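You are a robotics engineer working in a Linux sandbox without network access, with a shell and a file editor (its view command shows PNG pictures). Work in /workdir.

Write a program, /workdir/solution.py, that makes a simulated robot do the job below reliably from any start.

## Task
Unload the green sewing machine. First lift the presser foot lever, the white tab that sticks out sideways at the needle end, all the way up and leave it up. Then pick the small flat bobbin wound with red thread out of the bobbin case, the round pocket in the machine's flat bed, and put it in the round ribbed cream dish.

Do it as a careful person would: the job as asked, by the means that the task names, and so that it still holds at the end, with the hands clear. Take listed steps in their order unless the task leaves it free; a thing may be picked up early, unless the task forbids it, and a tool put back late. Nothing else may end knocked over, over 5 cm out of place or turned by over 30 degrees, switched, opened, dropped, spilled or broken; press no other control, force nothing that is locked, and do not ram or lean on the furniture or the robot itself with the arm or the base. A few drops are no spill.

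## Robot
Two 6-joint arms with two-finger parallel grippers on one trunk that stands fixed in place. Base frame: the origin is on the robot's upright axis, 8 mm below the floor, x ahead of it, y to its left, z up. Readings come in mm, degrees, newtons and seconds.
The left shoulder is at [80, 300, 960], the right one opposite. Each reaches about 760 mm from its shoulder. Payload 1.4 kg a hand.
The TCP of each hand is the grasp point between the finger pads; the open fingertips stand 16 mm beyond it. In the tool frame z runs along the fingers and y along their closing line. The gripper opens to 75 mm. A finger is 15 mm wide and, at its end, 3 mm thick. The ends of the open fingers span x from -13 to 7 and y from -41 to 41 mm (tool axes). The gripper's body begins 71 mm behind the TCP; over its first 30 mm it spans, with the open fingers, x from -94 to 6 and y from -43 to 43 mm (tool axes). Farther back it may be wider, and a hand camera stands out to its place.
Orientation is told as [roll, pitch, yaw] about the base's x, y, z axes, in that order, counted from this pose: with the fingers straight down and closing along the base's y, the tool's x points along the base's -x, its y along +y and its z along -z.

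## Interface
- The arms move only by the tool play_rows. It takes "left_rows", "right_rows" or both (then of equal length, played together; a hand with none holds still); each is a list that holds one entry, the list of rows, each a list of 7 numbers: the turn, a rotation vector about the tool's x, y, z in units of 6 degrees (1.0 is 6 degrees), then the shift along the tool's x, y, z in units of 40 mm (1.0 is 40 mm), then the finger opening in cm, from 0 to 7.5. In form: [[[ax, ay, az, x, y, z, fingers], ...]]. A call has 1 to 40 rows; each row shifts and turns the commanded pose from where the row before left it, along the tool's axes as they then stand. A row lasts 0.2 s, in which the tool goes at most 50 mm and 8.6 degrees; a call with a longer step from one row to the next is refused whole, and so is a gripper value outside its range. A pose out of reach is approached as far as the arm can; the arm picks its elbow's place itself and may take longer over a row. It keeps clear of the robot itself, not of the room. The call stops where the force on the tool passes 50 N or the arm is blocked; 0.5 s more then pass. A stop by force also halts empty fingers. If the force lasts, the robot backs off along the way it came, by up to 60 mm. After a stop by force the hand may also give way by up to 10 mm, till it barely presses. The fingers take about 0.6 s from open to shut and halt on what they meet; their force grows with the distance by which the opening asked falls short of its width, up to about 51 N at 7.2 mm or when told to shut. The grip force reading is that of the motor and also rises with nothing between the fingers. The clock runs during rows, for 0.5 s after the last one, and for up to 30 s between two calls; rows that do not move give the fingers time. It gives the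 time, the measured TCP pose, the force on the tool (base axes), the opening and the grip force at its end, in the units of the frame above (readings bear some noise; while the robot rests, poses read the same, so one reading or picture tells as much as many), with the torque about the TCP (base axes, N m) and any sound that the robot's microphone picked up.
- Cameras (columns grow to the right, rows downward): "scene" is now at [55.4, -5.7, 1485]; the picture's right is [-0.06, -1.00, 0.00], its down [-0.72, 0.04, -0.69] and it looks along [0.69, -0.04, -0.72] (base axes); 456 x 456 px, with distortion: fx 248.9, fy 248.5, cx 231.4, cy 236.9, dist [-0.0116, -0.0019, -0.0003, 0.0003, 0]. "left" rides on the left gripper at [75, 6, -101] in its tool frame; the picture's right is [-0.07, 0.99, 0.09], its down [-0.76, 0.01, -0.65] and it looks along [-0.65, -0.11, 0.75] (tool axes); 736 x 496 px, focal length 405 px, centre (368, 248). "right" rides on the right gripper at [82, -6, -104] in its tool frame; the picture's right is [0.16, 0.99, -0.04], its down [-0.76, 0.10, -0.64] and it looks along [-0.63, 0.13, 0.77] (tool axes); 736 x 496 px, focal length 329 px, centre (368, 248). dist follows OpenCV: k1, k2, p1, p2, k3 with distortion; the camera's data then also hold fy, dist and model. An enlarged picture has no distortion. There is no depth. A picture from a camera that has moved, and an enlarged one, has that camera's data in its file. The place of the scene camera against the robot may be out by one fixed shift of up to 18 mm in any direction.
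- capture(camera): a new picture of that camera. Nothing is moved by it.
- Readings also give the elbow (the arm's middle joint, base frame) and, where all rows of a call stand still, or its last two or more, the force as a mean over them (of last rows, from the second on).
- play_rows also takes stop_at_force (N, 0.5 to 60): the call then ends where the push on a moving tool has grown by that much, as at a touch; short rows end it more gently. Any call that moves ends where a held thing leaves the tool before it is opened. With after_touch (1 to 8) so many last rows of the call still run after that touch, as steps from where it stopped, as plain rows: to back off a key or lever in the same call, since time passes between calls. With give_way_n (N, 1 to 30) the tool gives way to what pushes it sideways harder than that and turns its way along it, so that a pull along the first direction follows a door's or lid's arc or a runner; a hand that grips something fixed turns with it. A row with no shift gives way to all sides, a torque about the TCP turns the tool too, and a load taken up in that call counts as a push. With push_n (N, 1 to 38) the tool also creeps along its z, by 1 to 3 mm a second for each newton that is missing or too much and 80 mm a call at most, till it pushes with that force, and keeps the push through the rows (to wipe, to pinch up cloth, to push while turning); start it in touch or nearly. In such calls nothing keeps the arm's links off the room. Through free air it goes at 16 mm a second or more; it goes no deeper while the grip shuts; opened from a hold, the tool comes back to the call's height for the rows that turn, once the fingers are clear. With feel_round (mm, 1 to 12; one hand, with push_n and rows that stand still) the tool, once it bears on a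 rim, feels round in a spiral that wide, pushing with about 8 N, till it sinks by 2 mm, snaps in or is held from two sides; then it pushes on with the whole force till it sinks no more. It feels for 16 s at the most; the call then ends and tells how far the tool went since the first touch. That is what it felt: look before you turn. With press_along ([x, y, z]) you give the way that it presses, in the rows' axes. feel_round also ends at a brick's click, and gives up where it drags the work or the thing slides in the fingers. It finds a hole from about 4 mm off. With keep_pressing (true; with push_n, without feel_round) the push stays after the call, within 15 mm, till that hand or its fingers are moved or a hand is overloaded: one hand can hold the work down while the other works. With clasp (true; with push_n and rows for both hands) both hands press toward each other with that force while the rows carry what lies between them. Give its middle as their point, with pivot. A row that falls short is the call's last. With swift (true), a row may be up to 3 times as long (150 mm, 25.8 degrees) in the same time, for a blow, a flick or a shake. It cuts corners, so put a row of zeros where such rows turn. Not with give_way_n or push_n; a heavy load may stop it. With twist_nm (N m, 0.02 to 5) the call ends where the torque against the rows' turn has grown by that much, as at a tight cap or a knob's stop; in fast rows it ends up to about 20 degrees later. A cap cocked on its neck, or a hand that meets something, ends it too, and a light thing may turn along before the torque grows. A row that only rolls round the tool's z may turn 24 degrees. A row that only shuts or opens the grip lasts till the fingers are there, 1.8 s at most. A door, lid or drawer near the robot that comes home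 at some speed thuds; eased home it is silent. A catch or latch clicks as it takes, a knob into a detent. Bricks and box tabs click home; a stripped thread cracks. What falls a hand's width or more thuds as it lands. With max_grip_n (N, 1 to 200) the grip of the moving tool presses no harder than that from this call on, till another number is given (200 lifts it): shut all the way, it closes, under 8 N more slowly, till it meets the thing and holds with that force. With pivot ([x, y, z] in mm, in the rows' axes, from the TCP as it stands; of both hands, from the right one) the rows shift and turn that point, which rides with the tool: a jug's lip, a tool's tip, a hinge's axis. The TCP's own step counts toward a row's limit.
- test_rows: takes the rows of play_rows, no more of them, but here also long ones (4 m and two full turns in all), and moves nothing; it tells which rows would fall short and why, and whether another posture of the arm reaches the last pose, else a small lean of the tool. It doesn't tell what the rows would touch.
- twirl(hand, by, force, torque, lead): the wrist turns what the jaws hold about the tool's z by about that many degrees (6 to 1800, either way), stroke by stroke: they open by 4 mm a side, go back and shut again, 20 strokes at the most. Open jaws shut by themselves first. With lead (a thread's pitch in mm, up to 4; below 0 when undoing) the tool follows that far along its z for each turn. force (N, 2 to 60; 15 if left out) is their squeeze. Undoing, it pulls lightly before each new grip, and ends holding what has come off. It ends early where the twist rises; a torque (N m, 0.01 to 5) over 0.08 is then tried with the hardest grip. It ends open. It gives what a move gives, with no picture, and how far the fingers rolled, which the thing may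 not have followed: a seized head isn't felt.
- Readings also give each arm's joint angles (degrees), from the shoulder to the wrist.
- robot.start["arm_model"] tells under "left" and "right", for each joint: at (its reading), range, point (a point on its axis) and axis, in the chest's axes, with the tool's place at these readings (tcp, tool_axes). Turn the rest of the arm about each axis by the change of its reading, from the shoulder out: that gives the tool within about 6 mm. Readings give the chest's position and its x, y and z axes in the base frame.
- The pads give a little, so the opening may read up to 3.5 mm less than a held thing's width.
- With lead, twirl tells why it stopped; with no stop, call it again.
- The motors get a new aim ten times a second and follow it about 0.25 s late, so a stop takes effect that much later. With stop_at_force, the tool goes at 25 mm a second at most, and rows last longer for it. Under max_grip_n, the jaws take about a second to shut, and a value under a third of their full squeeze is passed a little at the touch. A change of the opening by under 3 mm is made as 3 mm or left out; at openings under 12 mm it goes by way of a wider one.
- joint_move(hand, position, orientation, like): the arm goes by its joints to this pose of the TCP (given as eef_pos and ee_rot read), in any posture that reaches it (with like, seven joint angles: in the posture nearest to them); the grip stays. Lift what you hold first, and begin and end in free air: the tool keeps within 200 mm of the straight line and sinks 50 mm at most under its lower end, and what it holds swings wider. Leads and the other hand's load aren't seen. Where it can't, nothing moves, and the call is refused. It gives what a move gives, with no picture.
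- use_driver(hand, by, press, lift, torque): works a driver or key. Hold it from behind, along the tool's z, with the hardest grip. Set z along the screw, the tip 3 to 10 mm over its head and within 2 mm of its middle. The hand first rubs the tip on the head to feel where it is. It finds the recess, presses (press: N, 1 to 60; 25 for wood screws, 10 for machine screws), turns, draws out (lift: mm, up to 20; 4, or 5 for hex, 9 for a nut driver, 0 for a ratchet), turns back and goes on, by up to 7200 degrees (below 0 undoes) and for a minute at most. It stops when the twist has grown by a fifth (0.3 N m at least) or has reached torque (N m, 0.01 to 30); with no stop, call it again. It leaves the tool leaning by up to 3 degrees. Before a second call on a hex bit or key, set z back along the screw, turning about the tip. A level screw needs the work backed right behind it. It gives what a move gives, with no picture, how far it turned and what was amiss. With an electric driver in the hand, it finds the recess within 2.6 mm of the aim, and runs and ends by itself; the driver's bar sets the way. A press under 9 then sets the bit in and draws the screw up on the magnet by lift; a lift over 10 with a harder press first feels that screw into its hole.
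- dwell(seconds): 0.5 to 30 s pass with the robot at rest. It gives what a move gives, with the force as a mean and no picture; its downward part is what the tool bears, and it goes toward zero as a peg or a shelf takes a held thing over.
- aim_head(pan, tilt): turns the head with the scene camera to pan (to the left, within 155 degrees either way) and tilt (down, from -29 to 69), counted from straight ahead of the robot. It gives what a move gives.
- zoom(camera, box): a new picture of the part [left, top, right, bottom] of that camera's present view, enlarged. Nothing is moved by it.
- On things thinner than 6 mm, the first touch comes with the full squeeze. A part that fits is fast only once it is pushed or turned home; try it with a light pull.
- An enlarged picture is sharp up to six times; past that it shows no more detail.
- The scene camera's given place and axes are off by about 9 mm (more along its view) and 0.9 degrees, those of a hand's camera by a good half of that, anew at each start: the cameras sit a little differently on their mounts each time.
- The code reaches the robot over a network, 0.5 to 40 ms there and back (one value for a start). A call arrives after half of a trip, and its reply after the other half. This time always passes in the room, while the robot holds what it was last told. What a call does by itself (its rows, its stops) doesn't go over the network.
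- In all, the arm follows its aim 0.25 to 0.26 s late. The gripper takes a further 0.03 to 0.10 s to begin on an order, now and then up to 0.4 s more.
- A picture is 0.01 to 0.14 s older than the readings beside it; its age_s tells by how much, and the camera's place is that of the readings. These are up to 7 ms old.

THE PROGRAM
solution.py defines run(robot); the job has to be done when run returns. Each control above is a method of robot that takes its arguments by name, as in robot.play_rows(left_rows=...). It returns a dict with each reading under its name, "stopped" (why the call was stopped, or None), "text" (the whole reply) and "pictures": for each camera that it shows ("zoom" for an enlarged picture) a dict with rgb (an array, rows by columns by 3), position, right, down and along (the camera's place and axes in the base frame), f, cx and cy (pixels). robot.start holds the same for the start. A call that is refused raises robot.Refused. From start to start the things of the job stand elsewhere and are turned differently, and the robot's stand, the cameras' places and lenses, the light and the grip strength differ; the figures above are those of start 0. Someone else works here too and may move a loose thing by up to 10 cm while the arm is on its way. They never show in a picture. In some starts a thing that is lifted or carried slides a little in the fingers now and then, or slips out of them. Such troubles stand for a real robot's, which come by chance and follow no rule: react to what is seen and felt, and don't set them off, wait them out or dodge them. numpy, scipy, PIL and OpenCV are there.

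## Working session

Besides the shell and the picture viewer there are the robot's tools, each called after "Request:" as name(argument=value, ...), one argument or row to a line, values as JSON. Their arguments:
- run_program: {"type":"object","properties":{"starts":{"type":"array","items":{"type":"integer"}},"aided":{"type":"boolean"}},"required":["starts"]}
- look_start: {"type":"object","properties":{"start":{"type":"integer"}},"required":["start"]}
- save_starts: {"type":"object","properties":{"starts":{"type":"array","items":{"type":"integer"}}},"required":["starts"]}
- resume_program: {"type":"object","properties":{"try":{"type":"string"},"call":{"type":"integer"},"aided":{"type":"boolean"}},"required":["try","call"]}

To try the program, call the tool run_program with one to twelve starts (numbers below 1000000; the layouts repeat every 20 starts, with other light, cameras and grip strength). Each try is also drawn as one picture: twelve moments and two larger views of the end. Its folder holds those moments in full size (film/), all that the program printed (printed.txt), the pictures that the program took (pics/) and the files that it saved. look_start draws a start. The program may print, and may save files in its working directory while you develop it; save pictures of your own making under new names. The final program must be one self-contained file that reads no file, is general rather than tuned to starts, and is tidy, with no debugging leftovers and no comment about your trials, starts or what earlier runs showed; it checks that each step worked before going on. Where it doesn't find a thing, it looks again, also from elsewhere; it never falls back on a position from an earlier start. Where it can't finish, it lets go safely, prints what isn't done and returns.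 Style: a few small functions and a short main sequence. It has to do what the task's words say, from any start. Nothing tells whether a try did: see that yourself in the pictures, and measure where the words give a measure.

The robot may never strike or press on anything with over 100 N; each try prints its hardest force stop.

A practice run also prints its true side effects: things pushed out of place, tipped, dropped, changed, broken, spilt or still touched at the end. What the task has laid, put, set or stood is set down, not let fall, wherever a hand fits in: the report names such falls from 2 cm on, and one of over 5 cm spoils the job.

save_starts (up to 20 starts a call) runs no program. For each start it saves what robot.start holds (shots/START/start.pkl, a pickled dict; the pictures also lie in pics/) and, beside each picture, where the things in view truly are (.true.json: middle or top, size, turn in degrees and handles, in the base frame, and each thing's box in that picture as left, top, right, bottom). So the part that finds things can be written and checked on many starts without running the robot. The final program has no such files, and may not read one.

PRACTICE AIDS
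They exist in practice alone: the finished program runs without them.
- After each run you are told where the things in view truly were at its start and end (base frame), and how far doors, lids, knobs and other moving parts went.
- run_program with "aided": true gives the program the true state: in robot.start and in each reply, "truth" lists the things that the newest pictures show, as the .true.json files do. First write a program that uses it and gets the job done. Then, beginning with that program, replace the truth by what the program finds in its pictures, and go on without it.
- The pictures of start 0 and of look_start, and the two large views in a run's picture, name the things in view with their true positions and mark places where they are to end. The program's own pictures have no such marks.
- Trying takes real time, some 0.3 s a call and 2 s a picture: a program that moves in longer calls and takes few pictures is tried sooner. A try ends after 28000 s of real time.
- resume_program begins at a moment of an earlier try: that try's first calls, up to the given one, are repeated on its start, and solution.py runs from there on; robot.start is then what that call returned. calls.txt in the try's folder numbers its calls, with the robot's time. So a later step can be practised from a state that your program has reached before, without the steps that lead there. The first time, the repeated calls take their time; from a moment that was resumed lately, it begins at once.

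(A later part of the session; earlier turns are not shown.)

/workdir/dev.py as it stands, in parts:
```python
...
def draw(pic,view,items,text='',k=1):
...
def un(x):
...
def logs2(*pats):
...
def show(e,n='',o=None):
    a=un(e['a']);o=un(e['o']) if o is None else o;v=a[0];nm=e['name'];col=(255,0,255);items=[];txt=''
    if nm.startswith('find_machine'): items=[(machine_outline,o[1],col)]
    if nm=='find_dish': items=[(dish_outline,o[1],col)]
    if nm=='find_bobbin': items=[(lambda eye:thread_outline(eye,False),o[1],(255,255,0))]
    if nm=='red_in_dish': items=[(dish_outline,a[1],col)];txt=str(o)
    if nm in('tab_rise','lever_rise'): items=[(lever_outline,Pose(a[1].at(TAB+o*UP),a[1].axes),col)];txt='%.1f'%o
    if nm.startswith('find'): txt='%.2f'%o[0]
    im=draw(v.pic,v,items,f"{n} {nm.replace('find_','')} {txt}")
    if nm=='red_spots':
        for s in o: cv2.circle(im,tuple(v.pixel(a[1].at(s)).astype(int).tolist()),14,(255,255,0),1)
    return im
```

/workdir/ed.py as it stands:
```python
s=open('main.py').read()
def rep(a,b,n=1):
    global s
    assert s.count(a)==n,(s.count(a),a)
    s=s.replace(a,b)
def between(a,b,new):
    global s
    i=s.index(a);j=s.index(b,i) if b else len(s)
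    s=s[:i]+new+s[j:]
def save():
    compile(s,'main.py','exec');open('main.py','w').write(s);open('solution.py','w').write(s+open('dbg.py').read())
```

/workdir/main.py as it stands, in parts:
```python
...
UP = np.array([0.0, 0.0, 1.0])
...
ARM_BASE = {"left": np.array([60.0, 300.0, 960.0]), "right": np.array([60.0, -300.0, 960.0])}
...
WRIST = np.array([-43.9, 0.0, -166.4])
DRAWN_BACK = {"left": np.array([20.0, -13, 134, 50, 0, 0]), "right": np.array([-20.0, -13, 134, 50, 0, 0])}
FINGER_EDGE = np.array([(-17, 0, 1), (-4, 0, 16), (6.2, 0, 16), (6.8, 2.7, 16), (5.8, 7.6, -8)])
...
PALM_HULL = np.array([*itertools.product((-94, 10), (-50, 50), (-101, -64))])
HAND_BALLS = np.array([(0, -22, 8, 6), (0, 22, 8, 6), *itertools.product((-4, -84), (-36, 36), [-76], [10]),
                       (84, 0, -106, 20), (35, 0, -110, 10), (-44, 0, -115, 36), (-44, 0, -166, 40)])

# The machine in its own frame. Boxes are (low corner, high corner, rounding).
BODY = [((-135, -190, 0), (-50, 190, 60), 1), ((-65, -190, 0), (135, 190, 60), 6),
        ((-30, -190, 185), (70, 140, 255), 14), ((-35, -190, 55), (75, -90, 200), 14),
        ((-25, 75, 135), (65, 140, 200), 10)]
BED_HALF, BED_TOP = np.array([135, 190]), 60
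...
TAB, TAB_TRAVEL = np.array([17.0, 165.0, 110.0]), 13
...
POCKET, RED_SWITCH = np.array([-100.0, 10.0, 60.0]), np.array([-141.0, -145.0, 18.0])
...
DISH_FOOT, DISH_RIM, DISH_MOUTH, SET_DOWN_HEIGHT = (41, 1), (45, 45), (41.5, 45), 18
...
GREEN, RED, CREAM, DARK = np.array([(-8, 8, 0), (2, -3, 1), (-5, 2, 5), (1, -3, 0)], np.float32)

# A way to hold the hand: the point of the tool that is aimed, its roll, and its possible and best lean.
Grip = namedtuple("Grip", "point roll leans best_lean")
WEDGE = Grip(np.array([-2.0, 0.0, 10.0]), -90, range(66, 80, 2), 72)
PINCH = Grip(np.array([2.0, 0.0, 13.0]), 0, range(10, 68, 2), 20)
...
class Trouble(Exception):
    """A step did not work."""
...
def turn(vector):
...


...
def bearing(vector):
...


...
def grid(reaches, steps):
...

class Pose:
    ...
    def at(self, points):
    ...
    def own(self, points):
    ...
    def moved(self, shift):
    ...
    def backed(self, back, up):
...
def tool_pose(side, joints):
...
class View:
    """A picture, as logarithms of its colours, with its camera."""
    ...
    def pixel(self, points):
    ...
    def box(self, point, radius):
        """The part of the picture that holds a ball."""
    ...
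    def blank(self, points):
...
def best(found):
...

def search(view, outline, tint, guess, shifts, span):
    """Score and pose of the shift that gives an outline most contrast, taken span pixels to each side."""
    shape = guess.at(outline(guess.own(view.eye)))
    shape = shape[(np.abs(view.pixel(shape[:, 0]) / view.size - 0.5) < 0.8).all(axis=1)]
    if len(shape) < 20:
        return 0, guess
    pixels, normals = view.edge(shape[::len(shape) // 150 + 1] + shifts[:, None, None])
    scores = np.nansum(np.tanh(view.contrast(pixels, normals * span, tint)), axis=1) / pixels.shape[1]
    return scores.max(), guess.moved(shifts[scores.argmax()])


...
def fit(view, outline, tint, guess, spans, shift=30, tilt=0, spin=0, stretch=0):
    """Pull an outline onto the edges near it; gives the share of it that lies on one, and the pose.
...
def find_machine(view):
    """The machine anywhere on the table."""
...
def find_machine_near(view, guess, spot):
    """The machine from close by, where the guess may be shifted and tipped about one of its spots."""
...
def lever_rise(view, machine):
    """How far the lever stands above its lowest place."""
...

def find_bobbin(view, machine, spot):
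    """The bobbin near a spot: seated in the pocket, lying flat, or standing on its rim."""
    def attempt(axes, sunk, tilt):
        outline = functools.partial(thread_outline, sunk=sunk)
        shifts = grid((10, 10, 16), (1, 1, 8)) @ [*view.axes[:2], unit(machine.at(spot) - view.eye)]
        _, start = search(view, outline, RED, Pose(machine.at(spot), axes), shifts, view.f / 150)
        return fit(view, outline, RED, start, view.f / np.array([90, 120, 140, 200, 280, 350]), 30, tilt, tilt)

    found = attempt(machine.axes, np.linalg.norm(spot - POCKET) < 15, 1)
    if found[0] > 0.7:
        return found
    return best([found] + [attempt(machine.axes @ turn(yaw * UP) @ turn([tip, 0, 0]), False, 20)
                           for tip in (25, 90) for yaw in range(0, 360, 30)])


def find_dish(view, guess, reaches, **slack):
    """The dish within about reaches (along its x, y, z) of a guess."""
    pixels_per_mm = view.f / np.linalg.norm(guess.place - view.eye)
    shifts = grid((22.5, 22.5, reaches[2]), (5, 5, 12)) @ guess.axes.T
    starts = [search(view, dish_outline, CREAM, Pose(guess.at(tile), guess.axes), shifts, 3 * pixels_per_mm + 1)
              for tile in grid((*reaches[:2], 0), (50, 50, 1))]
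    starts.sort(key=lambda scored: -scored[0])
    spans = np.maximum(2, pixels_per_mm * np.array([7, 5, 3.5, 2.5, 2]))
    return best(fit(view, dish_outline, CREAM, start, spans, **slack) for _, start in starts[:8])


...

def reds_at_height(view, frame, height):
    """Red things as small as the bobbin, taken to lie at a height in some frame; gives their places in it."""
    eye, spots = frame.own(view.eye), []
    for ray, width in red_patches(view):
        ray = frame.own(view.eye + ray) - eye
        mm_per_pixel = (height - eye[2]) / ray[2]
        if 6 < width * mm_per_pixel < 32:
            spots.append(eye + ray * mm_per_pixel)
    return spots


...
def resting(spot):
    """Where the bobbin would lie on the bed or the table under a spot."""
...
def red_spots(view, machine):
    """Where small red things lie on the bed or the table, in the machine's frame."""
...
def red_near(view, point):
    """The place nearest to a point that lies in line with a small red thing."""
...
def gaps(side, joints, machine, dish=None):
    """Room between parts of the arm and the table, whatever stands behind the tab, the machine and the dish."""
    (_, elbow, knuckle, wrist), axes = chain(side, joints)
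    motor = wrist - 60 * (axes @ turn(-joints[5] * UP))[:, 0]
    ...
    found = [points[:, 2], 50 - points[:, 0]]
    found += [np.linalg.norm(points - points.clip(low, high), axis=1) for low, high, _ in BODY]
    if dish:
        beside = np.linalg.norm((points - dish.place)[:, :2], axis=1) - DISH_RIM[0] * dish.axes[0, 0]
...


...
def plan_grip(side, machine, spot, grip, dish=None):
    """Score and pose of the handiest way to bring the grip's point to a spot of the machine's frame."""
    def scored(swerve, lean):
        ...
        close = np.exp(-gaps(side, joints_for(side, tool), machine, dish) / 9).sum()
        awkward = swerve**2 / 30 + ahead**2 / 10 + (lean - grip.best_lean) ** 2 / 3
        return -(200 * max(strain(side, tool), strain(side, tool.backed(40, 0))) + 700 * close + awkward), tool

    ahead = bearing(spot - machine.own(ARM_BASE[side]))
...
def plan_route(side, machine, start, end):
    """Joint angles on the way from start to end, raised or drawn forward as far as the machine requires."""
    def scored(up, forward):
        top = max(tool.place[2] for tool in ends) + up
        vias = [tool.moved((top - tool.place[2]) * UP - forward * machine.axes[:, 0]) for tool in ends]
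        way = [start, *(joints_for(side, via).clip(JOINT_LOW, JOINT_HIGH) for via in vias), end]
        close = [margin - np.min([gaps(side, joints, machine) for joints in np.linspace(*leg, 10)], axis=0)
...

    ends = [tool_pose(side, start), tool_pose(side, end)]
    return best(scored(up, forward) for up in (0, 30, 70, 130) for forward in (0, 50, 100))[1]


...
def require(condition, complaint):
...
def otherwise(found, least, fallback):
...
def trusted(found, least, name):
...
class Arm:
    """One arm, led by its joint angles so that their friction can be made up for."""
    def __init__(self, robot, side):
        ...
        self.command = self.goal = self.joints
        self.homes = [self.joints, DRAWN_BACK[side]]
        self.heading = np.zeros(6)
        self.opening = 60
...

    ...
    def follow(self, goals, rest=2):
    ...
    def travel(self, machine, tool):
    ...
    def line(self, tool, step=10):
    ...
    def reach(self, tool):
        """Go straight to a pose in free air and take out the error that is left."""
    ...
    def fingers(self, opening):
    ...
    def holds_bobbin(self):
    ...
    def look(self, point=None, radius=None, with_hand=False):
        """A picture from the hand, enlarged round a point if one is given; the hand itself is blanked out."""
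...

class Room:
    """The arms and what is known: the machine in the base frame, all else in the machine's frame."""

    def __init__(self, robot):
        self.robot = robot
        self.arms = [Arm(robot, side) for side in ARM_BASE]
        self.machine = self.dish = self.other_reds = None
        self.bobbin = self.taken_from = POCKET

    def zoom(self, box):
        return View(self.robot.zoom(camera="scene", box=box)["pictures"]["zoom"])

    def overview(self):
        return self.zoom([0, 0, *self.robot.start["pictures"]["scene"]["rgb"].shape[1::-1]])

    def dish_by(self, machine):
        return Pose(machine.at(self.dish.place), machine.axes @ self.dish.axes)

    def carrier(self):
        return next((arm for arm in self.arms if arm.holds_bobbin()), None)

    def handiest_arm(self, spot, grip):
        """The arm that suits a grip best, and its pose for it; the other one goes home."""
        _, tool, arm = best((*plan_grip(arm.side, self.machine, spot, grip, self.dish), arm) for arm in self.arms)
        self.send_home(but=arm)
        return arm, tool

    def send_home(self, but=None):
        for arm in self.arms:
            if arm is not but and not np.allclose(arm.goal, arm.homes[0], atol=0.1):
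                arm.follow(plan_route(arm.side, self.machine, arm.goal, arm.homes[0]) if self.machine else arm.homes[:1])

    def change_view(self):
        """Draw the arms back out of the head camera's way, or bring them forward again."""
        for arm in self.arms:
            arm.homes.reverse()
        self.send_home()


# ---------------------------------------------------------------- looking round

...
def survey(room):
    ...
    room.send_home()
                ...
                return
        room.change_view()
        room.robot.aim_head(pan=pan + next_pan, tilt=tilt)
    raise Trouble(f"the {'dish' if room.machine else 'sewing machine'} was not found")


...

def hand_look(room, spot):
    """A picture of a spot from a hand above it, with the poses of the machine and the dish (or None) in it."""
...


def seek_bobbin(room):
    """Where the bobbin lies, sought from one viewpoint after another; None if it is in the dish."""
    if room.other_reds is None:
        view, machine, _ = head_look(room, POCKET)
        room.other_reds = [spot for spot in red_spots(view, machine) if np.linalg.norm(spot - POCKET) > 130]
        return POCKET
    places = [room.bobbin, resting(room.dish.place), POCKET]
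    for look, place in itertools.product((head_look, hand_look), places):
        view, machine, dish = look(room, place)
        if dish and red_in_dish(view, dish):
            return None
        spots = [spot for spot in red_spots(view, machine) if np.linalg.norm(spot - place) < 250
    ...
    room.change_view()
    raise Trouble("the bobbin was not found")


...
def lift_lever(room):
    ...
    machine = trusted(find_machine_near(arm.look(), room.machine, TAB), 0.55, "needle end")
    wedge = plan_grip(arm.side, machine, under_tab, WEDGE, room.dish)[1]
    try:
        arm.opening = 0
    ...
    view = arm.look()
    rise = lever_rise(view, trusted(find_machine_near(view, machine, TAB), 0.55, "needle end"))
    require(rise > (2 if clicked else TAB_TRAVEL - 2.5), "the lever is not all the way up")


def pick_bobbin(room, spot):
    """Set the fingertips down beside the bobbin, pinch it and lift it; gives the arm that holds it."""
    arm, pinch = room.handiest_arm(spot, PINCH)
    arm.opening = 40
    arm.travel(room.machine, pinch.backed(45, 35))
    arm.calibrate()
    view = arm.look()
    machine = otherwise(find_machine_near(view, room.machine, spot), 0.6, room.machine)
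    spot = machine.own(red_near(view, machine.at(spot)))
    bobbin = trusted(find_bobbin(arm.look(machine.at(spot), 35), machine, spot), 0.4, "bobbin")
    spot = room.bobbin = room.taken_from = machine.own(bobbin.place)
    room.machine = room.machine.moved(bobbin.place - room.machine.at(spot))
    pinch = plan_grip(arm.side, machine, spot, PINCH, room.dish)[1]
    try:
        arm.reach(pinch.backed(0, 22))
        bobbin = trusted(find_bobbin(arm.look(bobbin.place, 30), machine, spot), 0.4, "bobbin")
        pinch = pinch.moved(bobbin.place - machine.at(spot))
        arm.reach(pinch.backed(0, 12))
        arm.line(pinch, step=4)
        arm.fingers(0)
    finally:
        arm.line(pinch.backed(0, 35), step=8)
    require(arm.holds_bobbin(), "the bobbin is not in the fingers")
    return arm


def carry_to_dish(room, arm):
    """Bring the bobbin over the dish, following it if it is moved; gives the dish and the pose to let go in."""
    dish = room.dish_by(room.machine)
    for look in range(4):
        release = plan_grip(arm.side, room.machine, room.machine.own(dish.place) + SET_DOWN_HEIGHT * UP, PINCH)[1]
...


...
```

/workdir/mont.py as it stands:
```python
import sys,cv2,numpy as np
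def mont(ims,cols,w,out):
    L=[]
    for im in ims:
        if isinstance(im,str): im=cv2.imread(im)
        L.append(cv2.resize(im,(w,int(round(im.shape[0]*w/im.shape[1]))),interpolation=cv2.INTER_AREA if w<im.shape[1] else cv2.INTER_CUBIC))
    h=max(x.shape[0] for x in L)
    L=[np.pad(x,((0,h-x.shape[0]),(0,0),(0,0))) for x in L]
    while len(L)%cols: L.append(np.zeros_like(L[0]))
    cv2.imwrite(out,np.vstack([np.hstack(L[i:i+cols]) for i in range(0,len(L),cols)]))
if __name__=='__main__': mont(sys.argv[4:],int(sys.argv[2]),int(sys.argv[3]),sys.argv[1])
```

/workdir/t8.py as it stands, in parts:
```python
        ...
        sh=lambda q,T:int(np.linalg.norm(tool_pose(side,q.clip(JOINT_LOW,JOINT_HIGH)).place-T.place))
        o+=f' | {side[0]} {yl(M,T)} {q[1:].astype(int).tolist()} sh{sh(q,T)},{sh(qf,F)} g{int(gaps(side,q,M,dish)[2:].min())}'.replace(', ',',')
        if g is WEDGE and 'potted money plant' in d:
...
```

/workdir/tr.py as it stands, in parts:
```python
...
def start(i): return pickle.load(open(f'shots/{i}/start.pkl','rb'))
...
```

View /workdir/v/a.png

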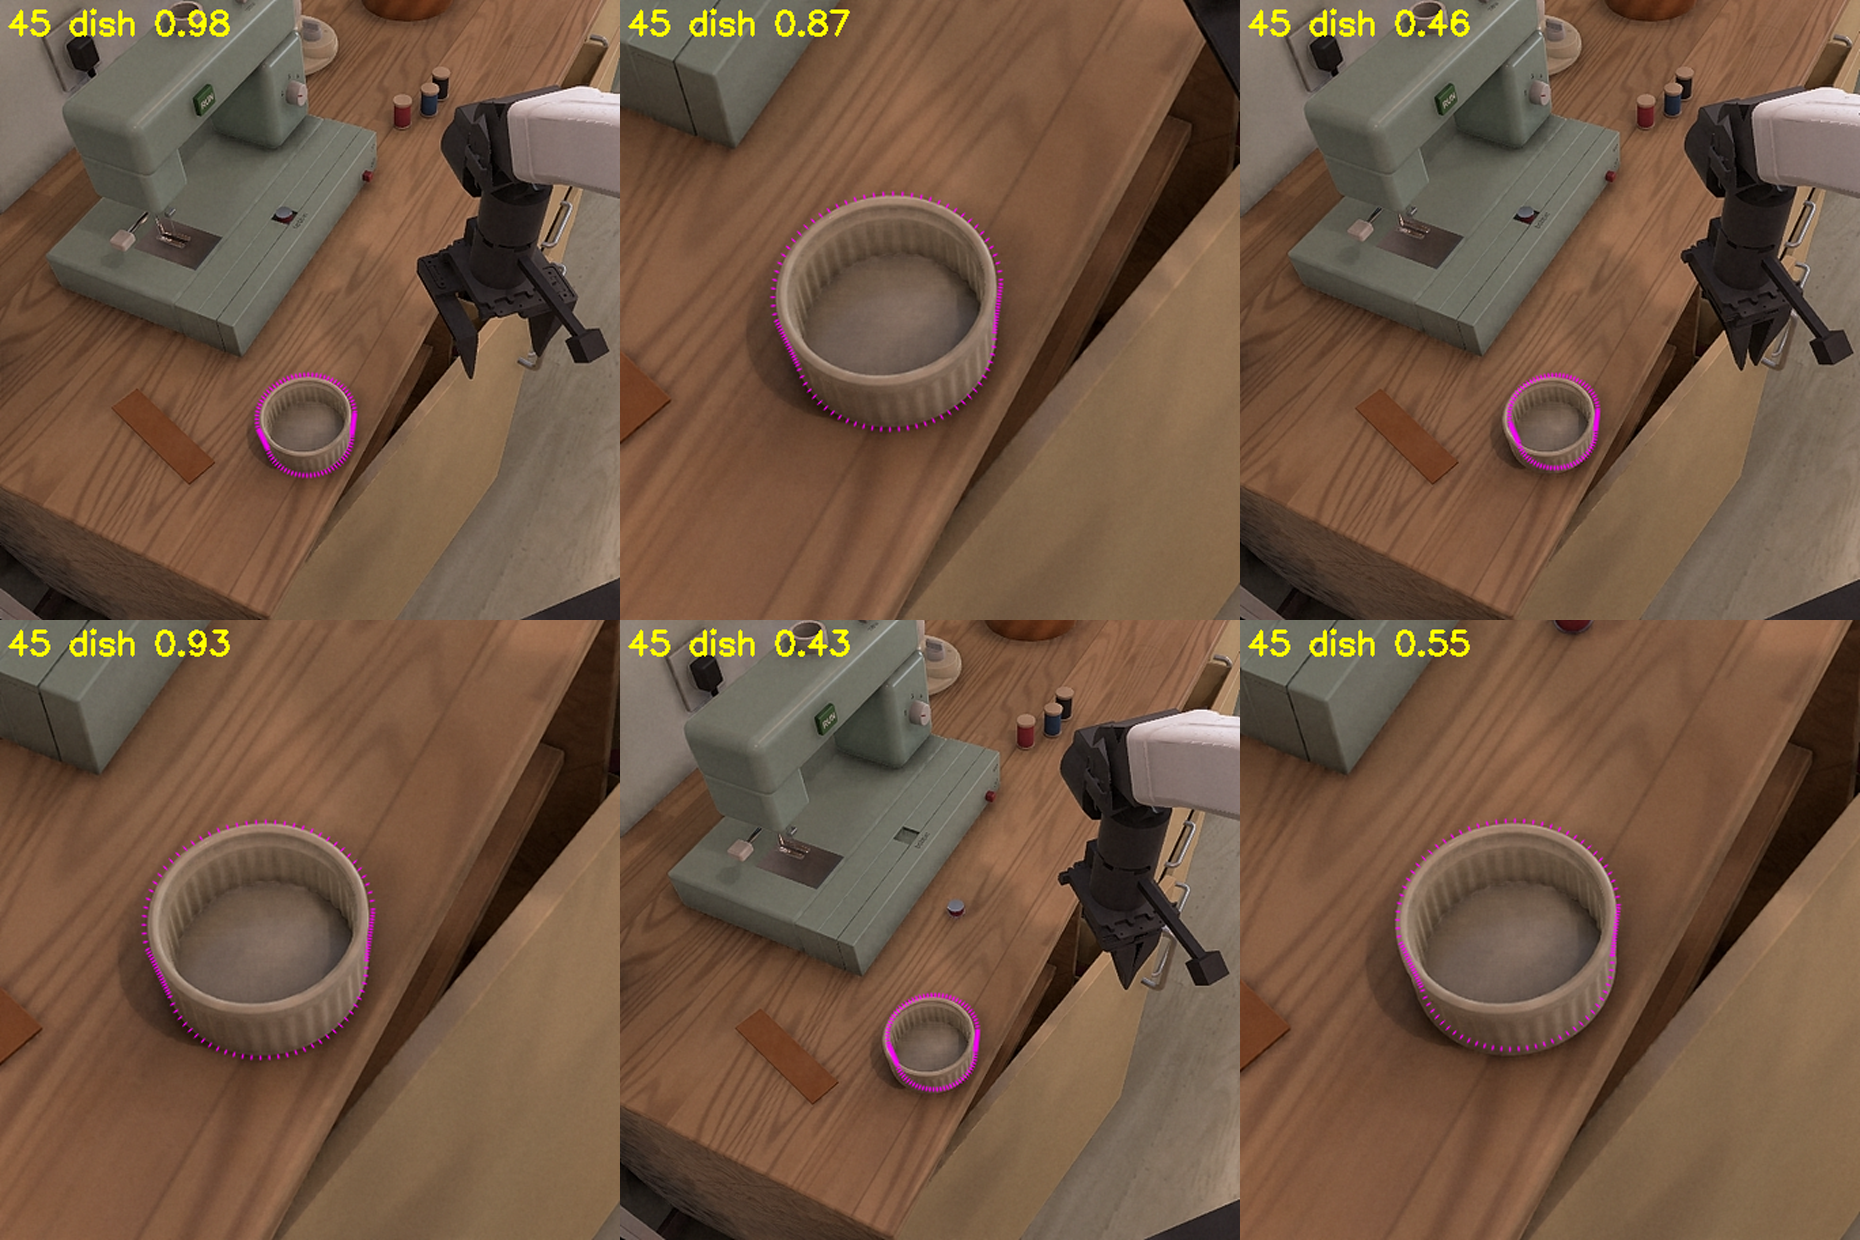

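```bash
cd /workdir; cat > t18.py <<'E'
exec(open('dev.py').read())
S=[]
for n,L in logs2('runs/011*','runs/012*','runs/013*','runs/014*'):
    E=[e for e in L if e['name']=='find_dish' and 'tilt' not in e['k']]
    if not E: continue
    old=[j for j,e in enumerate(E) if e['k']['stretch']==8]
    if old:
        i=old[0];g=un(E[i-1]['a'])[1];S.append((n,un(E[i-1]['a'])[0],un(E[i]['a'])[0],Pose(g.at([-160,-400,0]),g.axes),un(E[i]['o'])[1]))
    else:
        for i in ((1,3,5) if n=='45' else (1,)): S.append((n,un(E[i-1]['a'])[0],un(E[i]['a'])[0],un(E[i-1]['a'])[1],un(E[1]['o'])[1]))
def find_dish2(view, guess, reaches, sizes, top, **slack):
    pixels_per_mm = view.f / np.linalg.norm(guess.place - view.eye)
    shifts = grid((22.5, 22.5, reaches[2]), (5, 5, 12)) @ guess.axes.T
    starts = [search(view, dish_outline, CREAM, Pose(guess.at(tile), guess.axes*size), shifts, 3 * pixels_per_mm + 1)
              for tile in grid((*reaches[:2], 0), (50, 50, 1)) for size in sizes]
    starts.sort(key=lambda scored: -scored[0])
    spans = np.maximum(2, pixels_per_mm * np.array([7, 5, 3.5, 2.5, 2]))
    F=[fit(view, dish_outline, CREAM, start, spans, **slack) for _, start in starts[:top]];b=best(F)
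    return (*b,max([s for s,p in F if np.linalg.norm(p.place-b[1].place)>40],default=0))
def test(job):
    A=[];W=[];N=[];rng=np.random.default_rng(job[2]);t=time.time()
    for n,w,z,g,o in S:
        s,d,f=find_dish2(w,g.moved(np.r_[rng.uniform(-25,25,2),0]),(250,500,0),job[0],job[1],shift=(30,30,1),stretch=7);W.append(int(s*100));N.append(int(f*100))
        s,d,f=find_dish2(z,Pose(d.place,g.axes),(25,25,0),job[0],job[1],shift=(30,30,1),stretch=7)
        A.append(int(s*100)*(1 if np.linalg.norm(d.place-o.place)<3 else -1))
    return job,sorted(W)[:5],max(N),sorted(A)[:5],np.median(A),round((time.time()-t)/len(S),1)
if __name__=='__main__':
    from multiprocessing import Pool
    cv2.setNumThreads(1);print(len(S))
    with Pool(2) as p:
        for r in p.imap(test,list(itertools.product([(1,),(1.05,),(.95,1.05),(.93,1,1.07)],[8],range(4)))): print(*r)
E
python t18.py
```

```text
32
((1,), 8, 0) [46, 76, 80, 90, 91] 71 [-52, 76, 79, 80, 81] 92.0 0.6
((1,), 8, 1) [79, 81, 81, 87, 93] 77 [-53, 51, 79, 79, 80] 93.0 0.6
((1,), 8, 2) [57, 76, 78, 85, 87] 67 [-52, -50, 55, 76, 79] 92.5 0.6
((1,), 8, 3) [50, 72, 72, 78, 79] 75 [-55, 77, 79, 81, 83] 92.5 0.7
((1.05,), 8, 0) [46, 51, 80, 89, 92] 75 [-41, 0, 80, 82, 85] 93.0 0.7
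((1.05,), 8, 1) [71, 75, 92, 93, 93] 80 [0, 81, 82, 84, 87] 92.0 0.7
((1.05,), 8, 2) [40, 70, 71, 88, 92] 67 [-41, 0, 0, 82, 86] 93.0 0.7
((1.05,), 8, 3) [53, 75, 89, 91, 92] 75 [0, 81, 83, 84, 87] 92.5 0.7
((0.95, 1.05), 8, 0) [73, 79, 79, 89, 93] 81 [80, 82, 82, 84, 88] 94.0 1.3
((0.95, 1.05), 8, 1) [80, 80, 92, 93, 93] 68 [82, 82, 83, 84, 88] 94.0 1.3
((0.95, 1.05), 8, 2) [78, 82, 88, 90, 92] 81 [80, 81, 82, 86, 88] 94.0 1.3
((0.95, 1.05), 8, 3) [77, 80, 90, 92, 92] 75 [82, 82, 83, 84, 87] 94.0 1.2
((0.93, 1, 1.07), 8, 0) [76, 80, 88, 90, 92] 76 [80, 80, 84, 85, 87] 93.5 1.8
((0.93, 1, 1.07), 8, 1) [79, 81, 93, 93, 94] 75 [81, 82, 84, 84, 87] 94.0 1.8
((0.93, 1, 1.07), 8, 2) [76, 78, 89, 91, 92] 74 [80, 80, 84, 87, 87] 94.0 1.9
((0.93, 1, 1.07), 8, 3) [78, 83, 90, 92, 92] 75 [81, 81, 84, 84, 87] 94.0 1.8
```

```bash
cd /workdir; cat > t19.py <<'E'
src=open('t18.py').read();exec(src[:src.index('def find_dish2')])
ims=[]
for n,view,z,guess,o in S:
    pixels_per_mm = view.f / np.linalg.norm(guess.place - view.eye)
    shifts = grid((22.5, 22.5, 0), (5, 5, 12)) @ guess.axes.T
    starts = [search(view, dish_outline, CREAM, Pose(guess.at(tile), guess.axes*size), shifts, 3 * pixels_per_mm + 1) for tile in grid((250,500, 0), (50, 50, 1)) for size in (.95,1.05)]
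    starts.sort(key=lambda scored: -scored[0])
    spans = np.maximum(2, pixels_per_mm * np.array([7, 5, 3.5, 2.5, 2]))
    bad=[s for s in starts if np.linalg.norm(s[1].place-o.place)>60][:6]
    F=[(*fit(view, dish_outline, CREAM, start, spans, shift=(30,30,1),stretch=7),sc) for sc, start in bad];b=best(F)
    print(n,(guess.own(o.place)+[-160,100,0])[:2].round(),'true %.2f bad %.2f'%(starts[0][0],bad[0][0]),'| fit %.2f srch %.2f'%(b[0],b[2]),(guess.own(b[1].place)+[-160,100,0])[:2].round(),np.linalg.norm(b[1].axes,axis=0)[1:]*[90,45])
    if b[0]>.62: ims.append(draw(view.pic,view,[(dish_outline,b[1],(255,0,255))],n+' %.2f'%b[0]))
mont(ims[:8],4,460,'v/a.png')
E
python t19.py
```

```text
30 [-247.  140.] true 0.67 bad 0.65 | fit 0.38 srch 0.53 [-93. -21.] [94.6 47.4]
31 [-261.  303.] true 0.91 bad 0.51 | fit 0.39 srch 0.49 [  80. -396.] [85.4 42.5]
35 [-254.  226.] true 0.96 bad 0.50 | fit 0.34 srch 0.45 [-69. 473.] [85.3 42.7]
32 [-220.   69.] true 0.84 bad 0.59 | fit 0.62 srch 0.59 [124. 342.] [92.8 43.5]
33 [-258.  232.] true 0.92 bad 0.55 | fit 0.50 srch 0.55 [ -98. -141.] [81.4 42.6]
34 [-225.  132.] true 0.88 bad 0.53 | fit 0.48 srch 0.43 [-387. -422.] [94.5 47.1]
36 [-252.  153.] true 0.91 bad 0.65 | fit 0.58 srch 0.65 [ -98. -168.] [87.3 42.7]
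37 [-231.  216.] true 0.83 bad 0.60 | fit 0.43 srch 0.60 [108. 154.] [86.2 42.4]
38 [-265.  277.] true 0.66 bad 0.53 | fit 0.33 srch 0.50 [ -87. -169.] [85.1 42.8]
39 [-253.  146.] true 0.88 bad 0.48 | fit 0.42 srch 0.41 [ 17. 149.] [86.8 42.9]
40 [-238.   71.] true 0.88 bad 0.65 | fit 0.54 srch 0.65 [123. 339.] [97.3 45.9]
41 [-234.   71.] true 0.87 bad 0.70 | fit 0.52 srch 0.70 [-100.  147.] [94.5 47.4]
43 [-239.   85.] true 0.84 bad 0.56 | fit 0.49 srch 0.56 [-101.  482.] [92.2 47.1]
47 [-257.  124.] true 0.58 bad 0.58 | fit 0.42 srch 0.57 [ -93. -174.] [85.3 42.5]
49 [-268.  349.] true 0.77 bad 0.59 | fit 0.38 srch 0.59 [109. 155.] [85.8 43. ]
44 [-224.  154.] true 0.94 bad 0.58 | fit 0.41 srch 0.58 [109. 155.] [84.5 42.6]
46 [-247.  216.] true 0.91 bad 0.53 | fit 0.38 srch 0.53 [ -99. -172.] [85.3 42.6]
52 [-221.   70.] true 0.83 bad 0.62 | fit 0.53 srch 0.62 [126. 338.] [98.5 46.4]
56 [-250.  154.] true 0.89 bad 0.54 | fit 0.38 srch 0.46 [-382.  116.] [84.2 42.7]
57 [-231.  215.] true 0.90 bad 0.58 | fit 0.47 srch 0.58 [108. 156.] [84.6 42.6]
60 [-240.   72.] true 0.94 bad 0.64 | fit 0.51 srch 0.64 [124. 337.] [88.5 42.7]
67 [-254.  118.] true 0.75 bad 0.54 | fit 0.77 srch 0.51 [ 69. 336.] [86.3 42.4]
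45 [-257.  250.] true 0.81 bad 0.51 | fit 0.38 srch 0.49 [109. 155.] [85.1 42.6]
45 [-261.  248.] true 0.89 bad 0.52 | fit 0.38 srch 0.49 [ -98. -171.] [85.7 42.7]
45 [-261.  248.] true 0.90 bad 0.53 | fit 0.37 srch 0.49 [ -98. -171.] [85.8 42.8]
48 [-244.  188.] true 0.86 bad 0.54 | fit 0.45 srch 0.54 [-204. -310.] [85.5 42.8]
52 [-221.   70.] true 0.84 bad 0.65 | fit 0.59 srch 0.61 [123. 340.] [91.5 43.1]
53 [-259.  234.] true 0.92 bad 0.52 | fit 0.38 srch 0.47 [ -96. -162.] [94.1 46.9]
55 [-251.  226.] true 0.94 bad 0.48 | fit 0.30 srch 0.40 [ 114. -360.] [95.4 47.5]
56 [-251.  154.] true 0.88 bad 0.54 | fit 0.39 srch 0.50 [ -98. -173.] [85.9 42.8]
62 [-248.   64.] true 0.84 bad 0.56 | fit 0.37 srch 0.51 [ -97. -161.] [94.9 47.3]
77 [-231.  215.] true 0.82 bad 0.62 | fit 0.50 srch 0.62 [107. 156.] [85.4 42.8]
```

View /workdir/v/a.png

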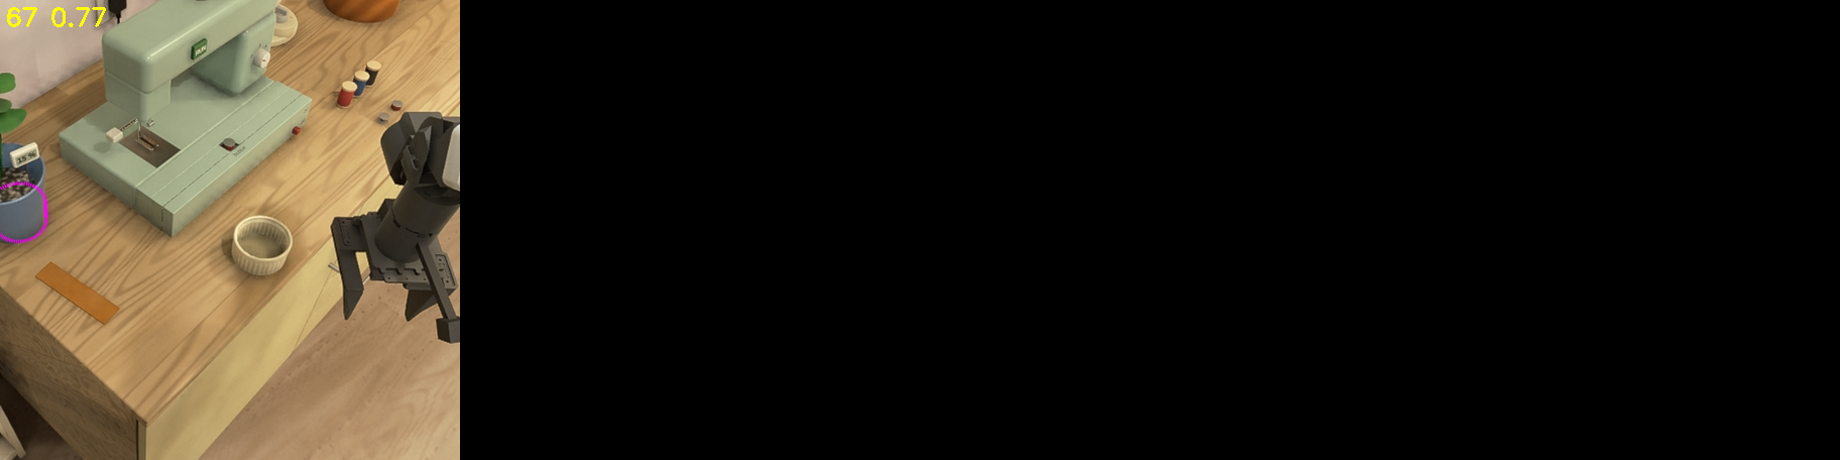

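```bash
cd /workdir; cat > t20.py <<'E'
exec(open('dev.py').read())
def patches(view):
    redness = view.colours @ RED;b=np.nanpercentile(redness, 80)
    k, lab, boxes, centres = cv2.connectedComponentsWithStats(np.uint8(redness > b + 0.5))
    return [(centres[i],boxes[i],redness[lab==i].max()-b) for i in range(1,k)]
for n,L in logs2('runs/013*','runs/014*'):
    out=set();nd=[]
    for e in L:
        if e['name']=='red_spots':
            v,m=un(e['a']);P=patches(v)
            for s in red_spots(v,m):
                p=min(P,key=lambda p:np.linalg.norm(p[0]-v.pixel(m.at(s))));out.add((int(round(s[0],-1)),int(round(s[1],-1)),round(float(p[2]),1)))
        if e['name']=='red_in_dish':
            v,d=un(e['a']);P=patches(v)
            for s in reds_at_height(v,d,DISH_MOUTH[1]):
                if np.hypot(*s[:2])<DISH_MOUTH[0]: nd.append(round(float(min(P,key=lambda p:np.linalg.norm(p[0]-v.pixel(d.at(s))))[2]),1))
    print(n,str(sorted(out)).replace(' ',''),'dish',nd)
E
python t20.py
```

```text
44 [(-350,90,1.6),(-110,20,1.3)] dish [1.1]
46 [(-240,-340,1.2),(-110,20,1.0)] dish [1.1]
52 [(-470,-40,2.4),(-470,-40,2.5),(-470,-40,2.6),(-470,-40,2.7),(-470,-40,2.8),(-240,-350,1.1),(-240,-350,1.2),(-240,-340,1.0),(-240,-340,1.1),(-240,-340,1.2),(-230,-350,1.3),(-140,-300,1.7),(-140,-300,1.8),(-140,-290,1.6),(-140,-290,1.7),(-140,-290,1.8),(-110,20,1.2),(170,-3380,0.5)] dish []
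53 [] dish []
56 [(-240,-350,1.4),(-150,-310,1.4),(-110,20,1.1)] dish []
57 [(-240,-350,1.6),(-110,20,1.4),(-50,-630,0.6),(-10,-670,0.5),(0,-620,0.5),(90,-610,0.5)] dish [1.2]
60 [(-190,0,1.3),(-110,10,1.0)] dish [1.4]
67 [(-110,20,1.2)] dish [1.5]
45 [(-370,70,1.4),(-110,20,1.5)] dish []
48 [(-380,60,1.1),(-380,60,1.2),(-210,130,1.1),(-160,-280,1.5),(-110,20,1.0)] dish [1.1]
52 [(-140,-290,1.7),(-110,20,1.2)] dish [1.3]
53 [(-180,40,1.3),(-180,40,1.4),(-150,-300,1.5),(-110,20,1.3)] dish [1.1]
55 [(-180,70,1.0),(-110,10,1.0)] dish [0.9]
56 [(-240,-350,1.4),(-240,70,1.5),(-150,-310,1.4),(-110,20,1.2)] dish []
62 [(-240,-350,1.3),(-240,-350,1.4),(-240,-350,1.5),(-240,-350,1.6),(-160,10,1.3),(-160,10,1.4),(-160,20,1.2),(-160,20,1.3),(-160,20,1.4),(-150,-310,1.8),(-150,-310,1.9),(-130,330,0.6),(-130,340,0.5),(-130,340,0.6),(-120,340,0.5),(-120,340,0.6),(-110,20,1.2),(-110,340,0.5),(-110,340,0.6),(-100,310,0.5),(-100,320,0.5),(-90,310,0.5),(-90,320,0.5),(-80,290,0.5),(-80,310,0.5),(-60,280,0.5)] dish []
77 [(-270,100,1.7),(-240,-340,1.4),(-160,-290,1.5),(-110,20,1.2),(80,-670,0.5)] dish [1.6]
```

```bash
cd /workdir; cp main.py main_v2.py; python - <<'E'
exec(open('ed.py').read())
rep('''DRAWN_BACK = {"left"''','''HOME = {"left"''')
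between('HAND_BALLS = ','\n\n# The machine in its own','''FINGER_BALLS = np.array([(0, 21, 9, 5), (0, 22, -14, 7), (-4, 23, -40, 11), (-42, 23, -40, 8),
                         (-4, 36, -76, 10), (-84, 36, -76, 10)])
HAND_BALLS = np.array([*FINGER_BALLS, *FINGER_BALLS * [1, -1, 1, 1],
                       (84, 0, -106, 20), (35, 0, -110, 10), (-44, 0, -115, 36), (-44, 0, -166, 40)])''')
rep('''# A way to hold the hand: the point of the tool that is aimed, its roll, and its possible and best lean.
Grip = namedtuple("Grip", "point roll leans best_lean")''','''# A way to hold the hand: the tool's point that is aimed, its roll, its possible and best lean, and axes to shun.
Grip = namedtuple("Grip", "point roll leans best_lean shunned", defaults=[()])''')
between('def find_dish(','def reds_at_height','''def find_dish(view, guess, reaches, sizes=(1,), **slack):
    """The dish within about reaches (along its x, y, z) of a guess."""
    pixels_per_mm = view.f / np.linalg.norm(guess.place - view.eye)
    shifts = grid((22.5, 22.5, reaches[2]), (5, 5, 12)) @ guess.axes.T
    starts = [search(view, dish_outline, CREAM, Pose(guess.at(tile), guess.axes * size), shifts, 3 * pixels_per_mm + 1)
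              for tile in grid((*reaches[:2], 0), (50, 50, 1)) for size in sizes]
    spans = np.maximum(2, pixels_per_mm * np.array([7, 5, 3.5, 2.5, 2]))
    return best(fit(view, dish_outline, CREAM, start, spans, **slack) for start in leading(starts, 12))


def red_patches(view):
    """For each red patch its line of sight, as long as the focal length, and its width in pixels."""
    redness = view.colours @ RED
    redness -= np.nanpercentile(redness, 80)
    _, labels, boxes, centres = cv2.connectedComponentsWithStats(np.uint8(redness > 0.5))
    return [(np.r_[centres[label] - view.centre, view.f] @ view.axes, boxes[label, 2:4].max())
            for label in np.unique(labels[redness > 0.72])]


''')
rep('''def search(view''','''def leading(found, count):
    return [pose for _, pose in sorted(found, key=lambda scored: -scored[0])[:count]]


def search(view''')
rep('''    starts.sort(key=lambda scored: -scored[0])
    return best(fit(view, machine_outline, GREEN, start, (8, 5, 3, 3), spin=10) for _, start in starts[:4])''','''    return best(fit(view, machine_outline, GREEN, start, (8, 5, 3, 3), spin=10) for start in leading(starts, 4))''')
rep('''    found += [np.linalg.norm(points - points.clip(low, high), axis=1) for low, high, _ in BODY]
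''','''    for low, high, _ in BODY:
        outside = np.maximum(low - points, points - high)
        found.append(np.linalg.norm(outside.clip(0), axis=1) + outside.max(axis=1).clip(max=0))
''')
rep('''        awkward = swerve**2 / 30 + ahead**2 / 10 + (lean - grip.best_lean) ** 2 / 3
''','''        awkward = swerve**2 / 30 + ahead**2 / 10 + (lean - grip.best_lean) ** 2 / 3
        awkward += sum(600 * np.exp(-3 * np.square(axes - shunned).sum()) for shunned in grip.shunned)
''')
rep('''        vias = [tool.moved((top - tool.place[2]) * UP - forward * machine.axes[:, 0]) for tool in ends]
''','''        vias = [tool.moved((top - tool.place[2]) * UP - forward * free * machine.axes[:, 0])
                for tool, free in zip(ends, clear_of_trunk)]
''')
rep('''    ends = [tool_pose(side, start), tool_pose(side, end)]
''','''    ends = [tool_pose(side, start), tool_pose(side, end)]
    clear_of_trunk = [np.hypot(*(tool.place - ARM_BASE[side])[:2]) > 300 for tool in ends]
''')
rep('''        self.homes = [self.joints, DRAWN_BACK[side]]
''','')
between('class Room:','def hand_look','''class Room:
    """The arms and what is known: the machine in the base frame, all else in the machine's frame."""

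    def __init__(self, robot):
        self.robot = robot
        self.arms = [Arm(robot, side) for side in ARM_BASE]
        self.camera_error = np.zeros(3)
        self.machine = self.dish = self.other_reds = None
        self.bobbin = self.taken_from = POCKET
        self.failed_grips = []

    def zoom(self, box):
        return View(self.robot.zoom(camera="scene", box=box)["pictures"]["zoom"], self.camera_error)

    def overview(self):
        return self.zoom([0, 0, *self.robot.start["pictures"]["scene"]["rgb"].shape[1::-1]])

    def calibrate(self, machine, spot):
        """Make the head camera agree with a hand's close look at a spot of the machine."""
        shift = machine.at(spot) - self.machine.at(spot)
        self.machine, self.camera_error = self.machine.moved(shift), self.camera_error + shift

    def dish_by(self, machine):
        return Pose(machine.at(self.dish.place), machine.axes @ self.dish.axes)

    def carrier(self):
        return next((arm for arm in self.arms if arm.holds_bobbin()), None)

    def handiest_arm(self, spot, grip):
        """The arm that suits a grip best, and its pose for it; the other one goes home."""
        _, tool, arm = best((*plan_grip(arm.side, self.machine, spot, grip, self.dish), arm) for arm in self.arms)
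        self.send_home(but=arm)
        return arm, tool

    def send_home(self, but=None):
        """Draw the arms back, clear of the table and of the head camera's view."""
        for arm in self.arms:
            home = HOME[arm.side]
            if arm is not but and not np.allclose(arm.goal, home, atol=0.1):
                arm.follow(plan_route(arm.side, self.machine, arm.goal, home) if self.machine else [home])


# ---------------------------------------------------------------- looking round

def locate_dish(room, overview):
    """Note the dish's place if the head camera sees it on the table in front of the machine."""
    machine = room.machine
    dish = Pose(machine.at([-250, 100, 0]), machine.axes)
    for radius, reaches in ((420, (150, 500, 0)), (90, (25, 25, 0))):
        view, guess = room.zoom(overview.box(dish.place, radius)), Pose(dish.place, machine.axes)
        view.blank(machine.at(grid((*BED_HALF, 0), (*2 * BED_HALF, 1)) + BED_TOP * UP))
        score, dish = find_dish(view, guess, reaches, sizes=(0.95, 1.05), shift=(30, 30, 1), stretch=7)
    if score > 0.6:
        room.dish = Pose(machine.own(dish.place), machine.axes.T @ dish.axes)


def survey(room):
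    """Find the machine and the dish with the head camera, turning the head if they do not show."""
    room.send_home()
    pan, tilt = room.robot.start["head pan, tilt"]
    for next_pan in (30, -30, 0):
        overview = room.overview()
        rough = find_machine(overview)[1]
        view = room.zoom(overview.box(rough.at(110 * UP), 290))
        score, machine = fit(view, machine_outline, GREEN, rough, (10, 6, 4, 3), tilt=1, spin=5)
        if score > 0.5:
            room.machine = Pose(machine.place, turn(bearing(machine.axes[:, 0]) * UP))
            locate_dish(room, overview)
            if room.dish:
                return
        room.robot.aim_head(pan=pan + next_pan, tilt=tilt)
    raise Trouble(f"the {'dish' if room.machine else 'sewing machine'} was not found")


def head_look(room, spot):
    """A picture of a spot from the head, with the poses of the machine and the dish in it."""
    return room.zoom(room.overview().box(room.machine.at(spot), 280)), room.machine, room.dish_by(room.machine)


''')
between('def seek_bobbin','    for look, place','''def seek_bobbin(room):
    """Where the bobbin lies, sought from one viewpoint after another; None if it is in the dish.

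    As long as it is untouched it lies in the pocket, and all other red things are noted, to be left alone.
    """
    places = [room.bobbin, resting(room.dish.place), POCKET]
    if room.other_reds is None:
        spots = [spot for place in places[1:] for spot in red_spots(*head_look(room, place)[:2])]
        room.other_reds = [spot for spot in spots if np.linalg.norm(spot - POCKET) > 130]
        return POCKET
''')
rep('''    room.change_view()
    raise Trouble("the bobbin''','''    raise Trouble("the bobbin''')
rep('''    rise = lever_rise(view, trusted(find_machine_near(view, machine, TAB), 0.55, "needle end"))
    require(rise > (2''','''    rise = lever_rise(view, trusted(find_machine_near(view, machine, TAB), 0.55, "needle end"))
    require(rise > (2''')
rep('''    wedge = plan_grip(arm.side, machine, under_tab, WEDGE, room.dish)[1]
''','''    room.calibrate(machine, TAB)
    wedge = plan_grip(arm.side, machine, under_tab, WEDGE, room.dish)[1]
''')
between('def pick_bobbin','def carry_to_dish','''def pick_bobbin(room, spot):
    """Set the fingertips down beside the bobbin, pinch it and lift it; gives the arm that holds it."""
    grip = PINCH._replace(shunned=tuple(room.failed_grips))
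    arm, pinch = room.handiest_arm(spot, grip)
    room.failed_grips.append(pinch.axes)
    arm.opening = 40
    arm.travel(room.machine, pinch.backed(45, 35))
    arm.calibrate()
    view = arm.look()
    machine = otherwise(find_machine_near(view, room.machine, spot), 0.6, room.machine)
    room.calibrate(machine, spot)
    spot = machine.own(red_near(view, machine.at(spot)))
    bobbin = trusted(find_bobbin(arm.look(machine.at(spot), 35), machine, spot), 0.4, "bobbin")
    spot = room.bobbin = room.taken_from = machine.own(bobbin.place)
    pinch = plan_grip(arm.side, machine, spot, grip, room.dish)[1]
    try:
        arm.reach(pinch.backed(0, 22))
        bobbin = trusted(find_bobbin(arm.look(bobbin.place, 30), machine, spot), 0.4, "bobbin")
        pinch = pinch.moved(bobbin.place - machine.at(spot))
        arm.reach(pinch.backed(0, 12))
        arm.line(pinch if in_pocket(spot) else pinch.moved(-3 * UP), step=4)
        arm.fingers(0)
    finally:
        arm.line(pinch.backed(0, 35), step=8)
    require(arm.holds_bobbin(), "the bobbin is not in the fingers")
    room.failed_grips.clear()
    return arm


''')
rep('np.linalg.norm(spot - POCKET) < 15, 1)','in_pocket(spot), 1)')
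rep('''def find_bobbin(''','''def in_pocket(spot):
    return np.linalg.norm(spot - POCKET) < 15


def find_bobbin(''')
save()
E
sed -i 's/gaps(side,q,M,dish)\[2:\]/gaps(side,q,M,dish)[np.r_[HAND_BALLS[:,2]<-50,True,True,True]]/' t8.py; python t8.py | cut -c1-190 > /tmp/new.txt; cp main.py /tmp/m.py; cp main_v2.py main.py; python t8.py | cut -c1-190 > /tmp/old.txt; cp /tmp/m.py main.py; paste -d'\n' /tmp/old.txt /tmp/new.txt | head -40 | sed -E 's/\[[-0-9,]*\] //g'
```

```text
 0 | l (-12,76) sh1,0 g0 | r (11,38) sh0,0 g40 | r (20,20) sh0,0 g70
 0 | l (-12,74) sh3,0 g3 | r (11,38) sh0,0 g40 | r (20,20) sh0,0 g70
 1 | l (-35,66) sh0,0 g27 pl151 | l (-87,22) sh0,0 g23 | l (-95,20) sh0,0 g62
 1 | l (-39,66) sh0,0 g19 pl145 | l (-87,20) sh0,0 g24 | l (-95,20) sh0,0 g62
 2 | l (-39,66) sh0,0 g19 pl147 | l (-91,20) sh0,0 g27 | l (-100,20) sh0,0 g72
 2 | l (-39,66) sh0,0 g19 pl147 | l (-91,20) sh0,0 g27 | l (-100,20) sh0,0 g72
 3 | l (-6,72) sh0,0 g6 | r (14,38) sh0,0 g38 | r (30,20) sh0,0 g68
 3 | l (-6,70) sh0,0 g9 | r (14,38) sh0,0 g38 | r (30,20) sh0,0 g68
 4 | r (-32,66) sh0,0 g27 pl173 | r (-18,34) sh0,0 g28 | r (-27,20) sh0,0 g61
 4 | r (-32,66) sh0,0 g27 pl173 | r (-18,34) sh0,0 g28 | r (-27,20) sh0,0 g61
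 5 | r (-32,66) sh0,0 g27 pl188 | r (-32,48) sh0,0 g48 | r (-15,20) sh0,0 g77
 5 | r (-32,66) sh0,0 g27 pl188 | r (-32,48) sh0,0 g48 | r (-15,20) sh0,0 g77
 6 | l (-40,68) sh0,0 g20 pl129 | l (-64,38) sh0,0 g21 | l (-95,20) sh0,0 g77
 6 | l (-40,66) sh0,0 g18 pl128 | l (-64,38) sh0,0 g21 | l (-95,20) sh0,0 g77
 7 | r (-26,66) sh0,0 g22 pl117 | r (-9,60) sh0,0 g21 | r (-33,20) sh0,0 g77
 7 | r (-26,66) sh0,0 g22 pl117 | r (-9,58) sh0,0 g22 | r (-33,20) sh0,0 g77
 8 | r (-31,66) sh0,0 g26 pl166 | r (-27,42) sh0,0 g39 | r (-15,20) sh0,0 g75
 8 | r (-31,66) sh0,0 g26 pl166 | r (-27,42) sh0,0 g39 | r (-15,20) sh0,0 g75
 9 | r (-31,66) sh0,0 g26 pl164 | r (-34,52) sh0,0 g48 | r (-8,20) sh0,0 g77
 9 | r (-31,66) sh0,0 g26 pl164 | r (-34,52) sh0,0 g48 | r (-8,20) sh0,0 g77
10 | l (-41,68) sh0,0 g18 pl90 | l (-78,32) sh0,0 g19 | l (-97,20) sh0,0 g72
10 | l (-41,66) sh0,0 g16 pl89 | l (-78,32) sh0,0 g19 | l (-97,20) sh0,0 g72
11 | r (-22,66) sh0,0 g18 pl128 | r (-25,46) sh0,0 g48 | r (0,20) sh0,0 g77
11 | r (-22,66) sh0,0 g18 pl128 | r (-25,46) sh0,0 g48 | r (0,20) sh0,0 g77
12 | l (-31,66) sh0,0 g26 | l (-27,56) sh0,0 g16 | l (-47,26) sh0,0 g65
12 | l (-35,66) sh0,0 g27 | l (-31,54) sh0,0 g14 | l (-47,26) sh0,0 g65
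13 | l (-38,66) sh0,0 g22 pl191 | l (-89,20) sh0,0 g26 | l (-106,20) sh0,0 g77
13 | l (-38,66) sh0,0 g22 pl191 | l (-89,20) sh0,0 g26 | l (-106,20) sh0,0 g77
14 | r (-1,66) sh0,0 g16 pl197 | r (-8,50) sh0,0 g38 | r (-12,20) sh0,0 g63
14 | l (-35,66) sh0,0 g27 pl138 | r (-12,48) sh0,0 g33 | r (-12,20) sh0,0 g63
15 | l (-10,66) sh0,0 g16 | r (13,42) sh0,0 g47 | r (37,32) sh0,0 g51
15 | l (-14,66) sh0,0 g16 | r (13,42) sh0,0 g47 | r (37,32) sh0,0 g51
16 | l (-35,66) sh0,7 g26 pl135 | l (-92,18) sh0,0 g28 | l (-106,20) sh0,0 g73
16 | l (-35,66) sh0,7 g26 pl135 | l (-92,18) sh0,0 g28 | l (-106,20) sh0,0 g73
17 | r (-28,66) sh0,0 g23 pl166 | r (-36,56) sh0,0 g38 | r (-25,20) sh0,0 g73
17 | r (-28,66) sh0,0 g23 pl166 | r (-36,56) sh0,0 g38 | r (-25,20) sh0,0 g73
18 | r (-25,66) sh0,0 g21 pl146 | r (-25,44) sh0,0 g44 | r (-1,20) sh0,0 g77
18 | r (-25,66) sh0,0 g21 pl146 | r (-25,44) sh0,0 g44 | r (-1,20) sh0,0 g77
19 | l (-12,66) sh0,0 g16 | r (10,42) sh0,0 g48 | r (27,22) sh0,0 g73
19 | l (-16,66) sh0,0 g16 | r (10,42) sh0,0 g48 | r (27,22) sh0,0 g73
```

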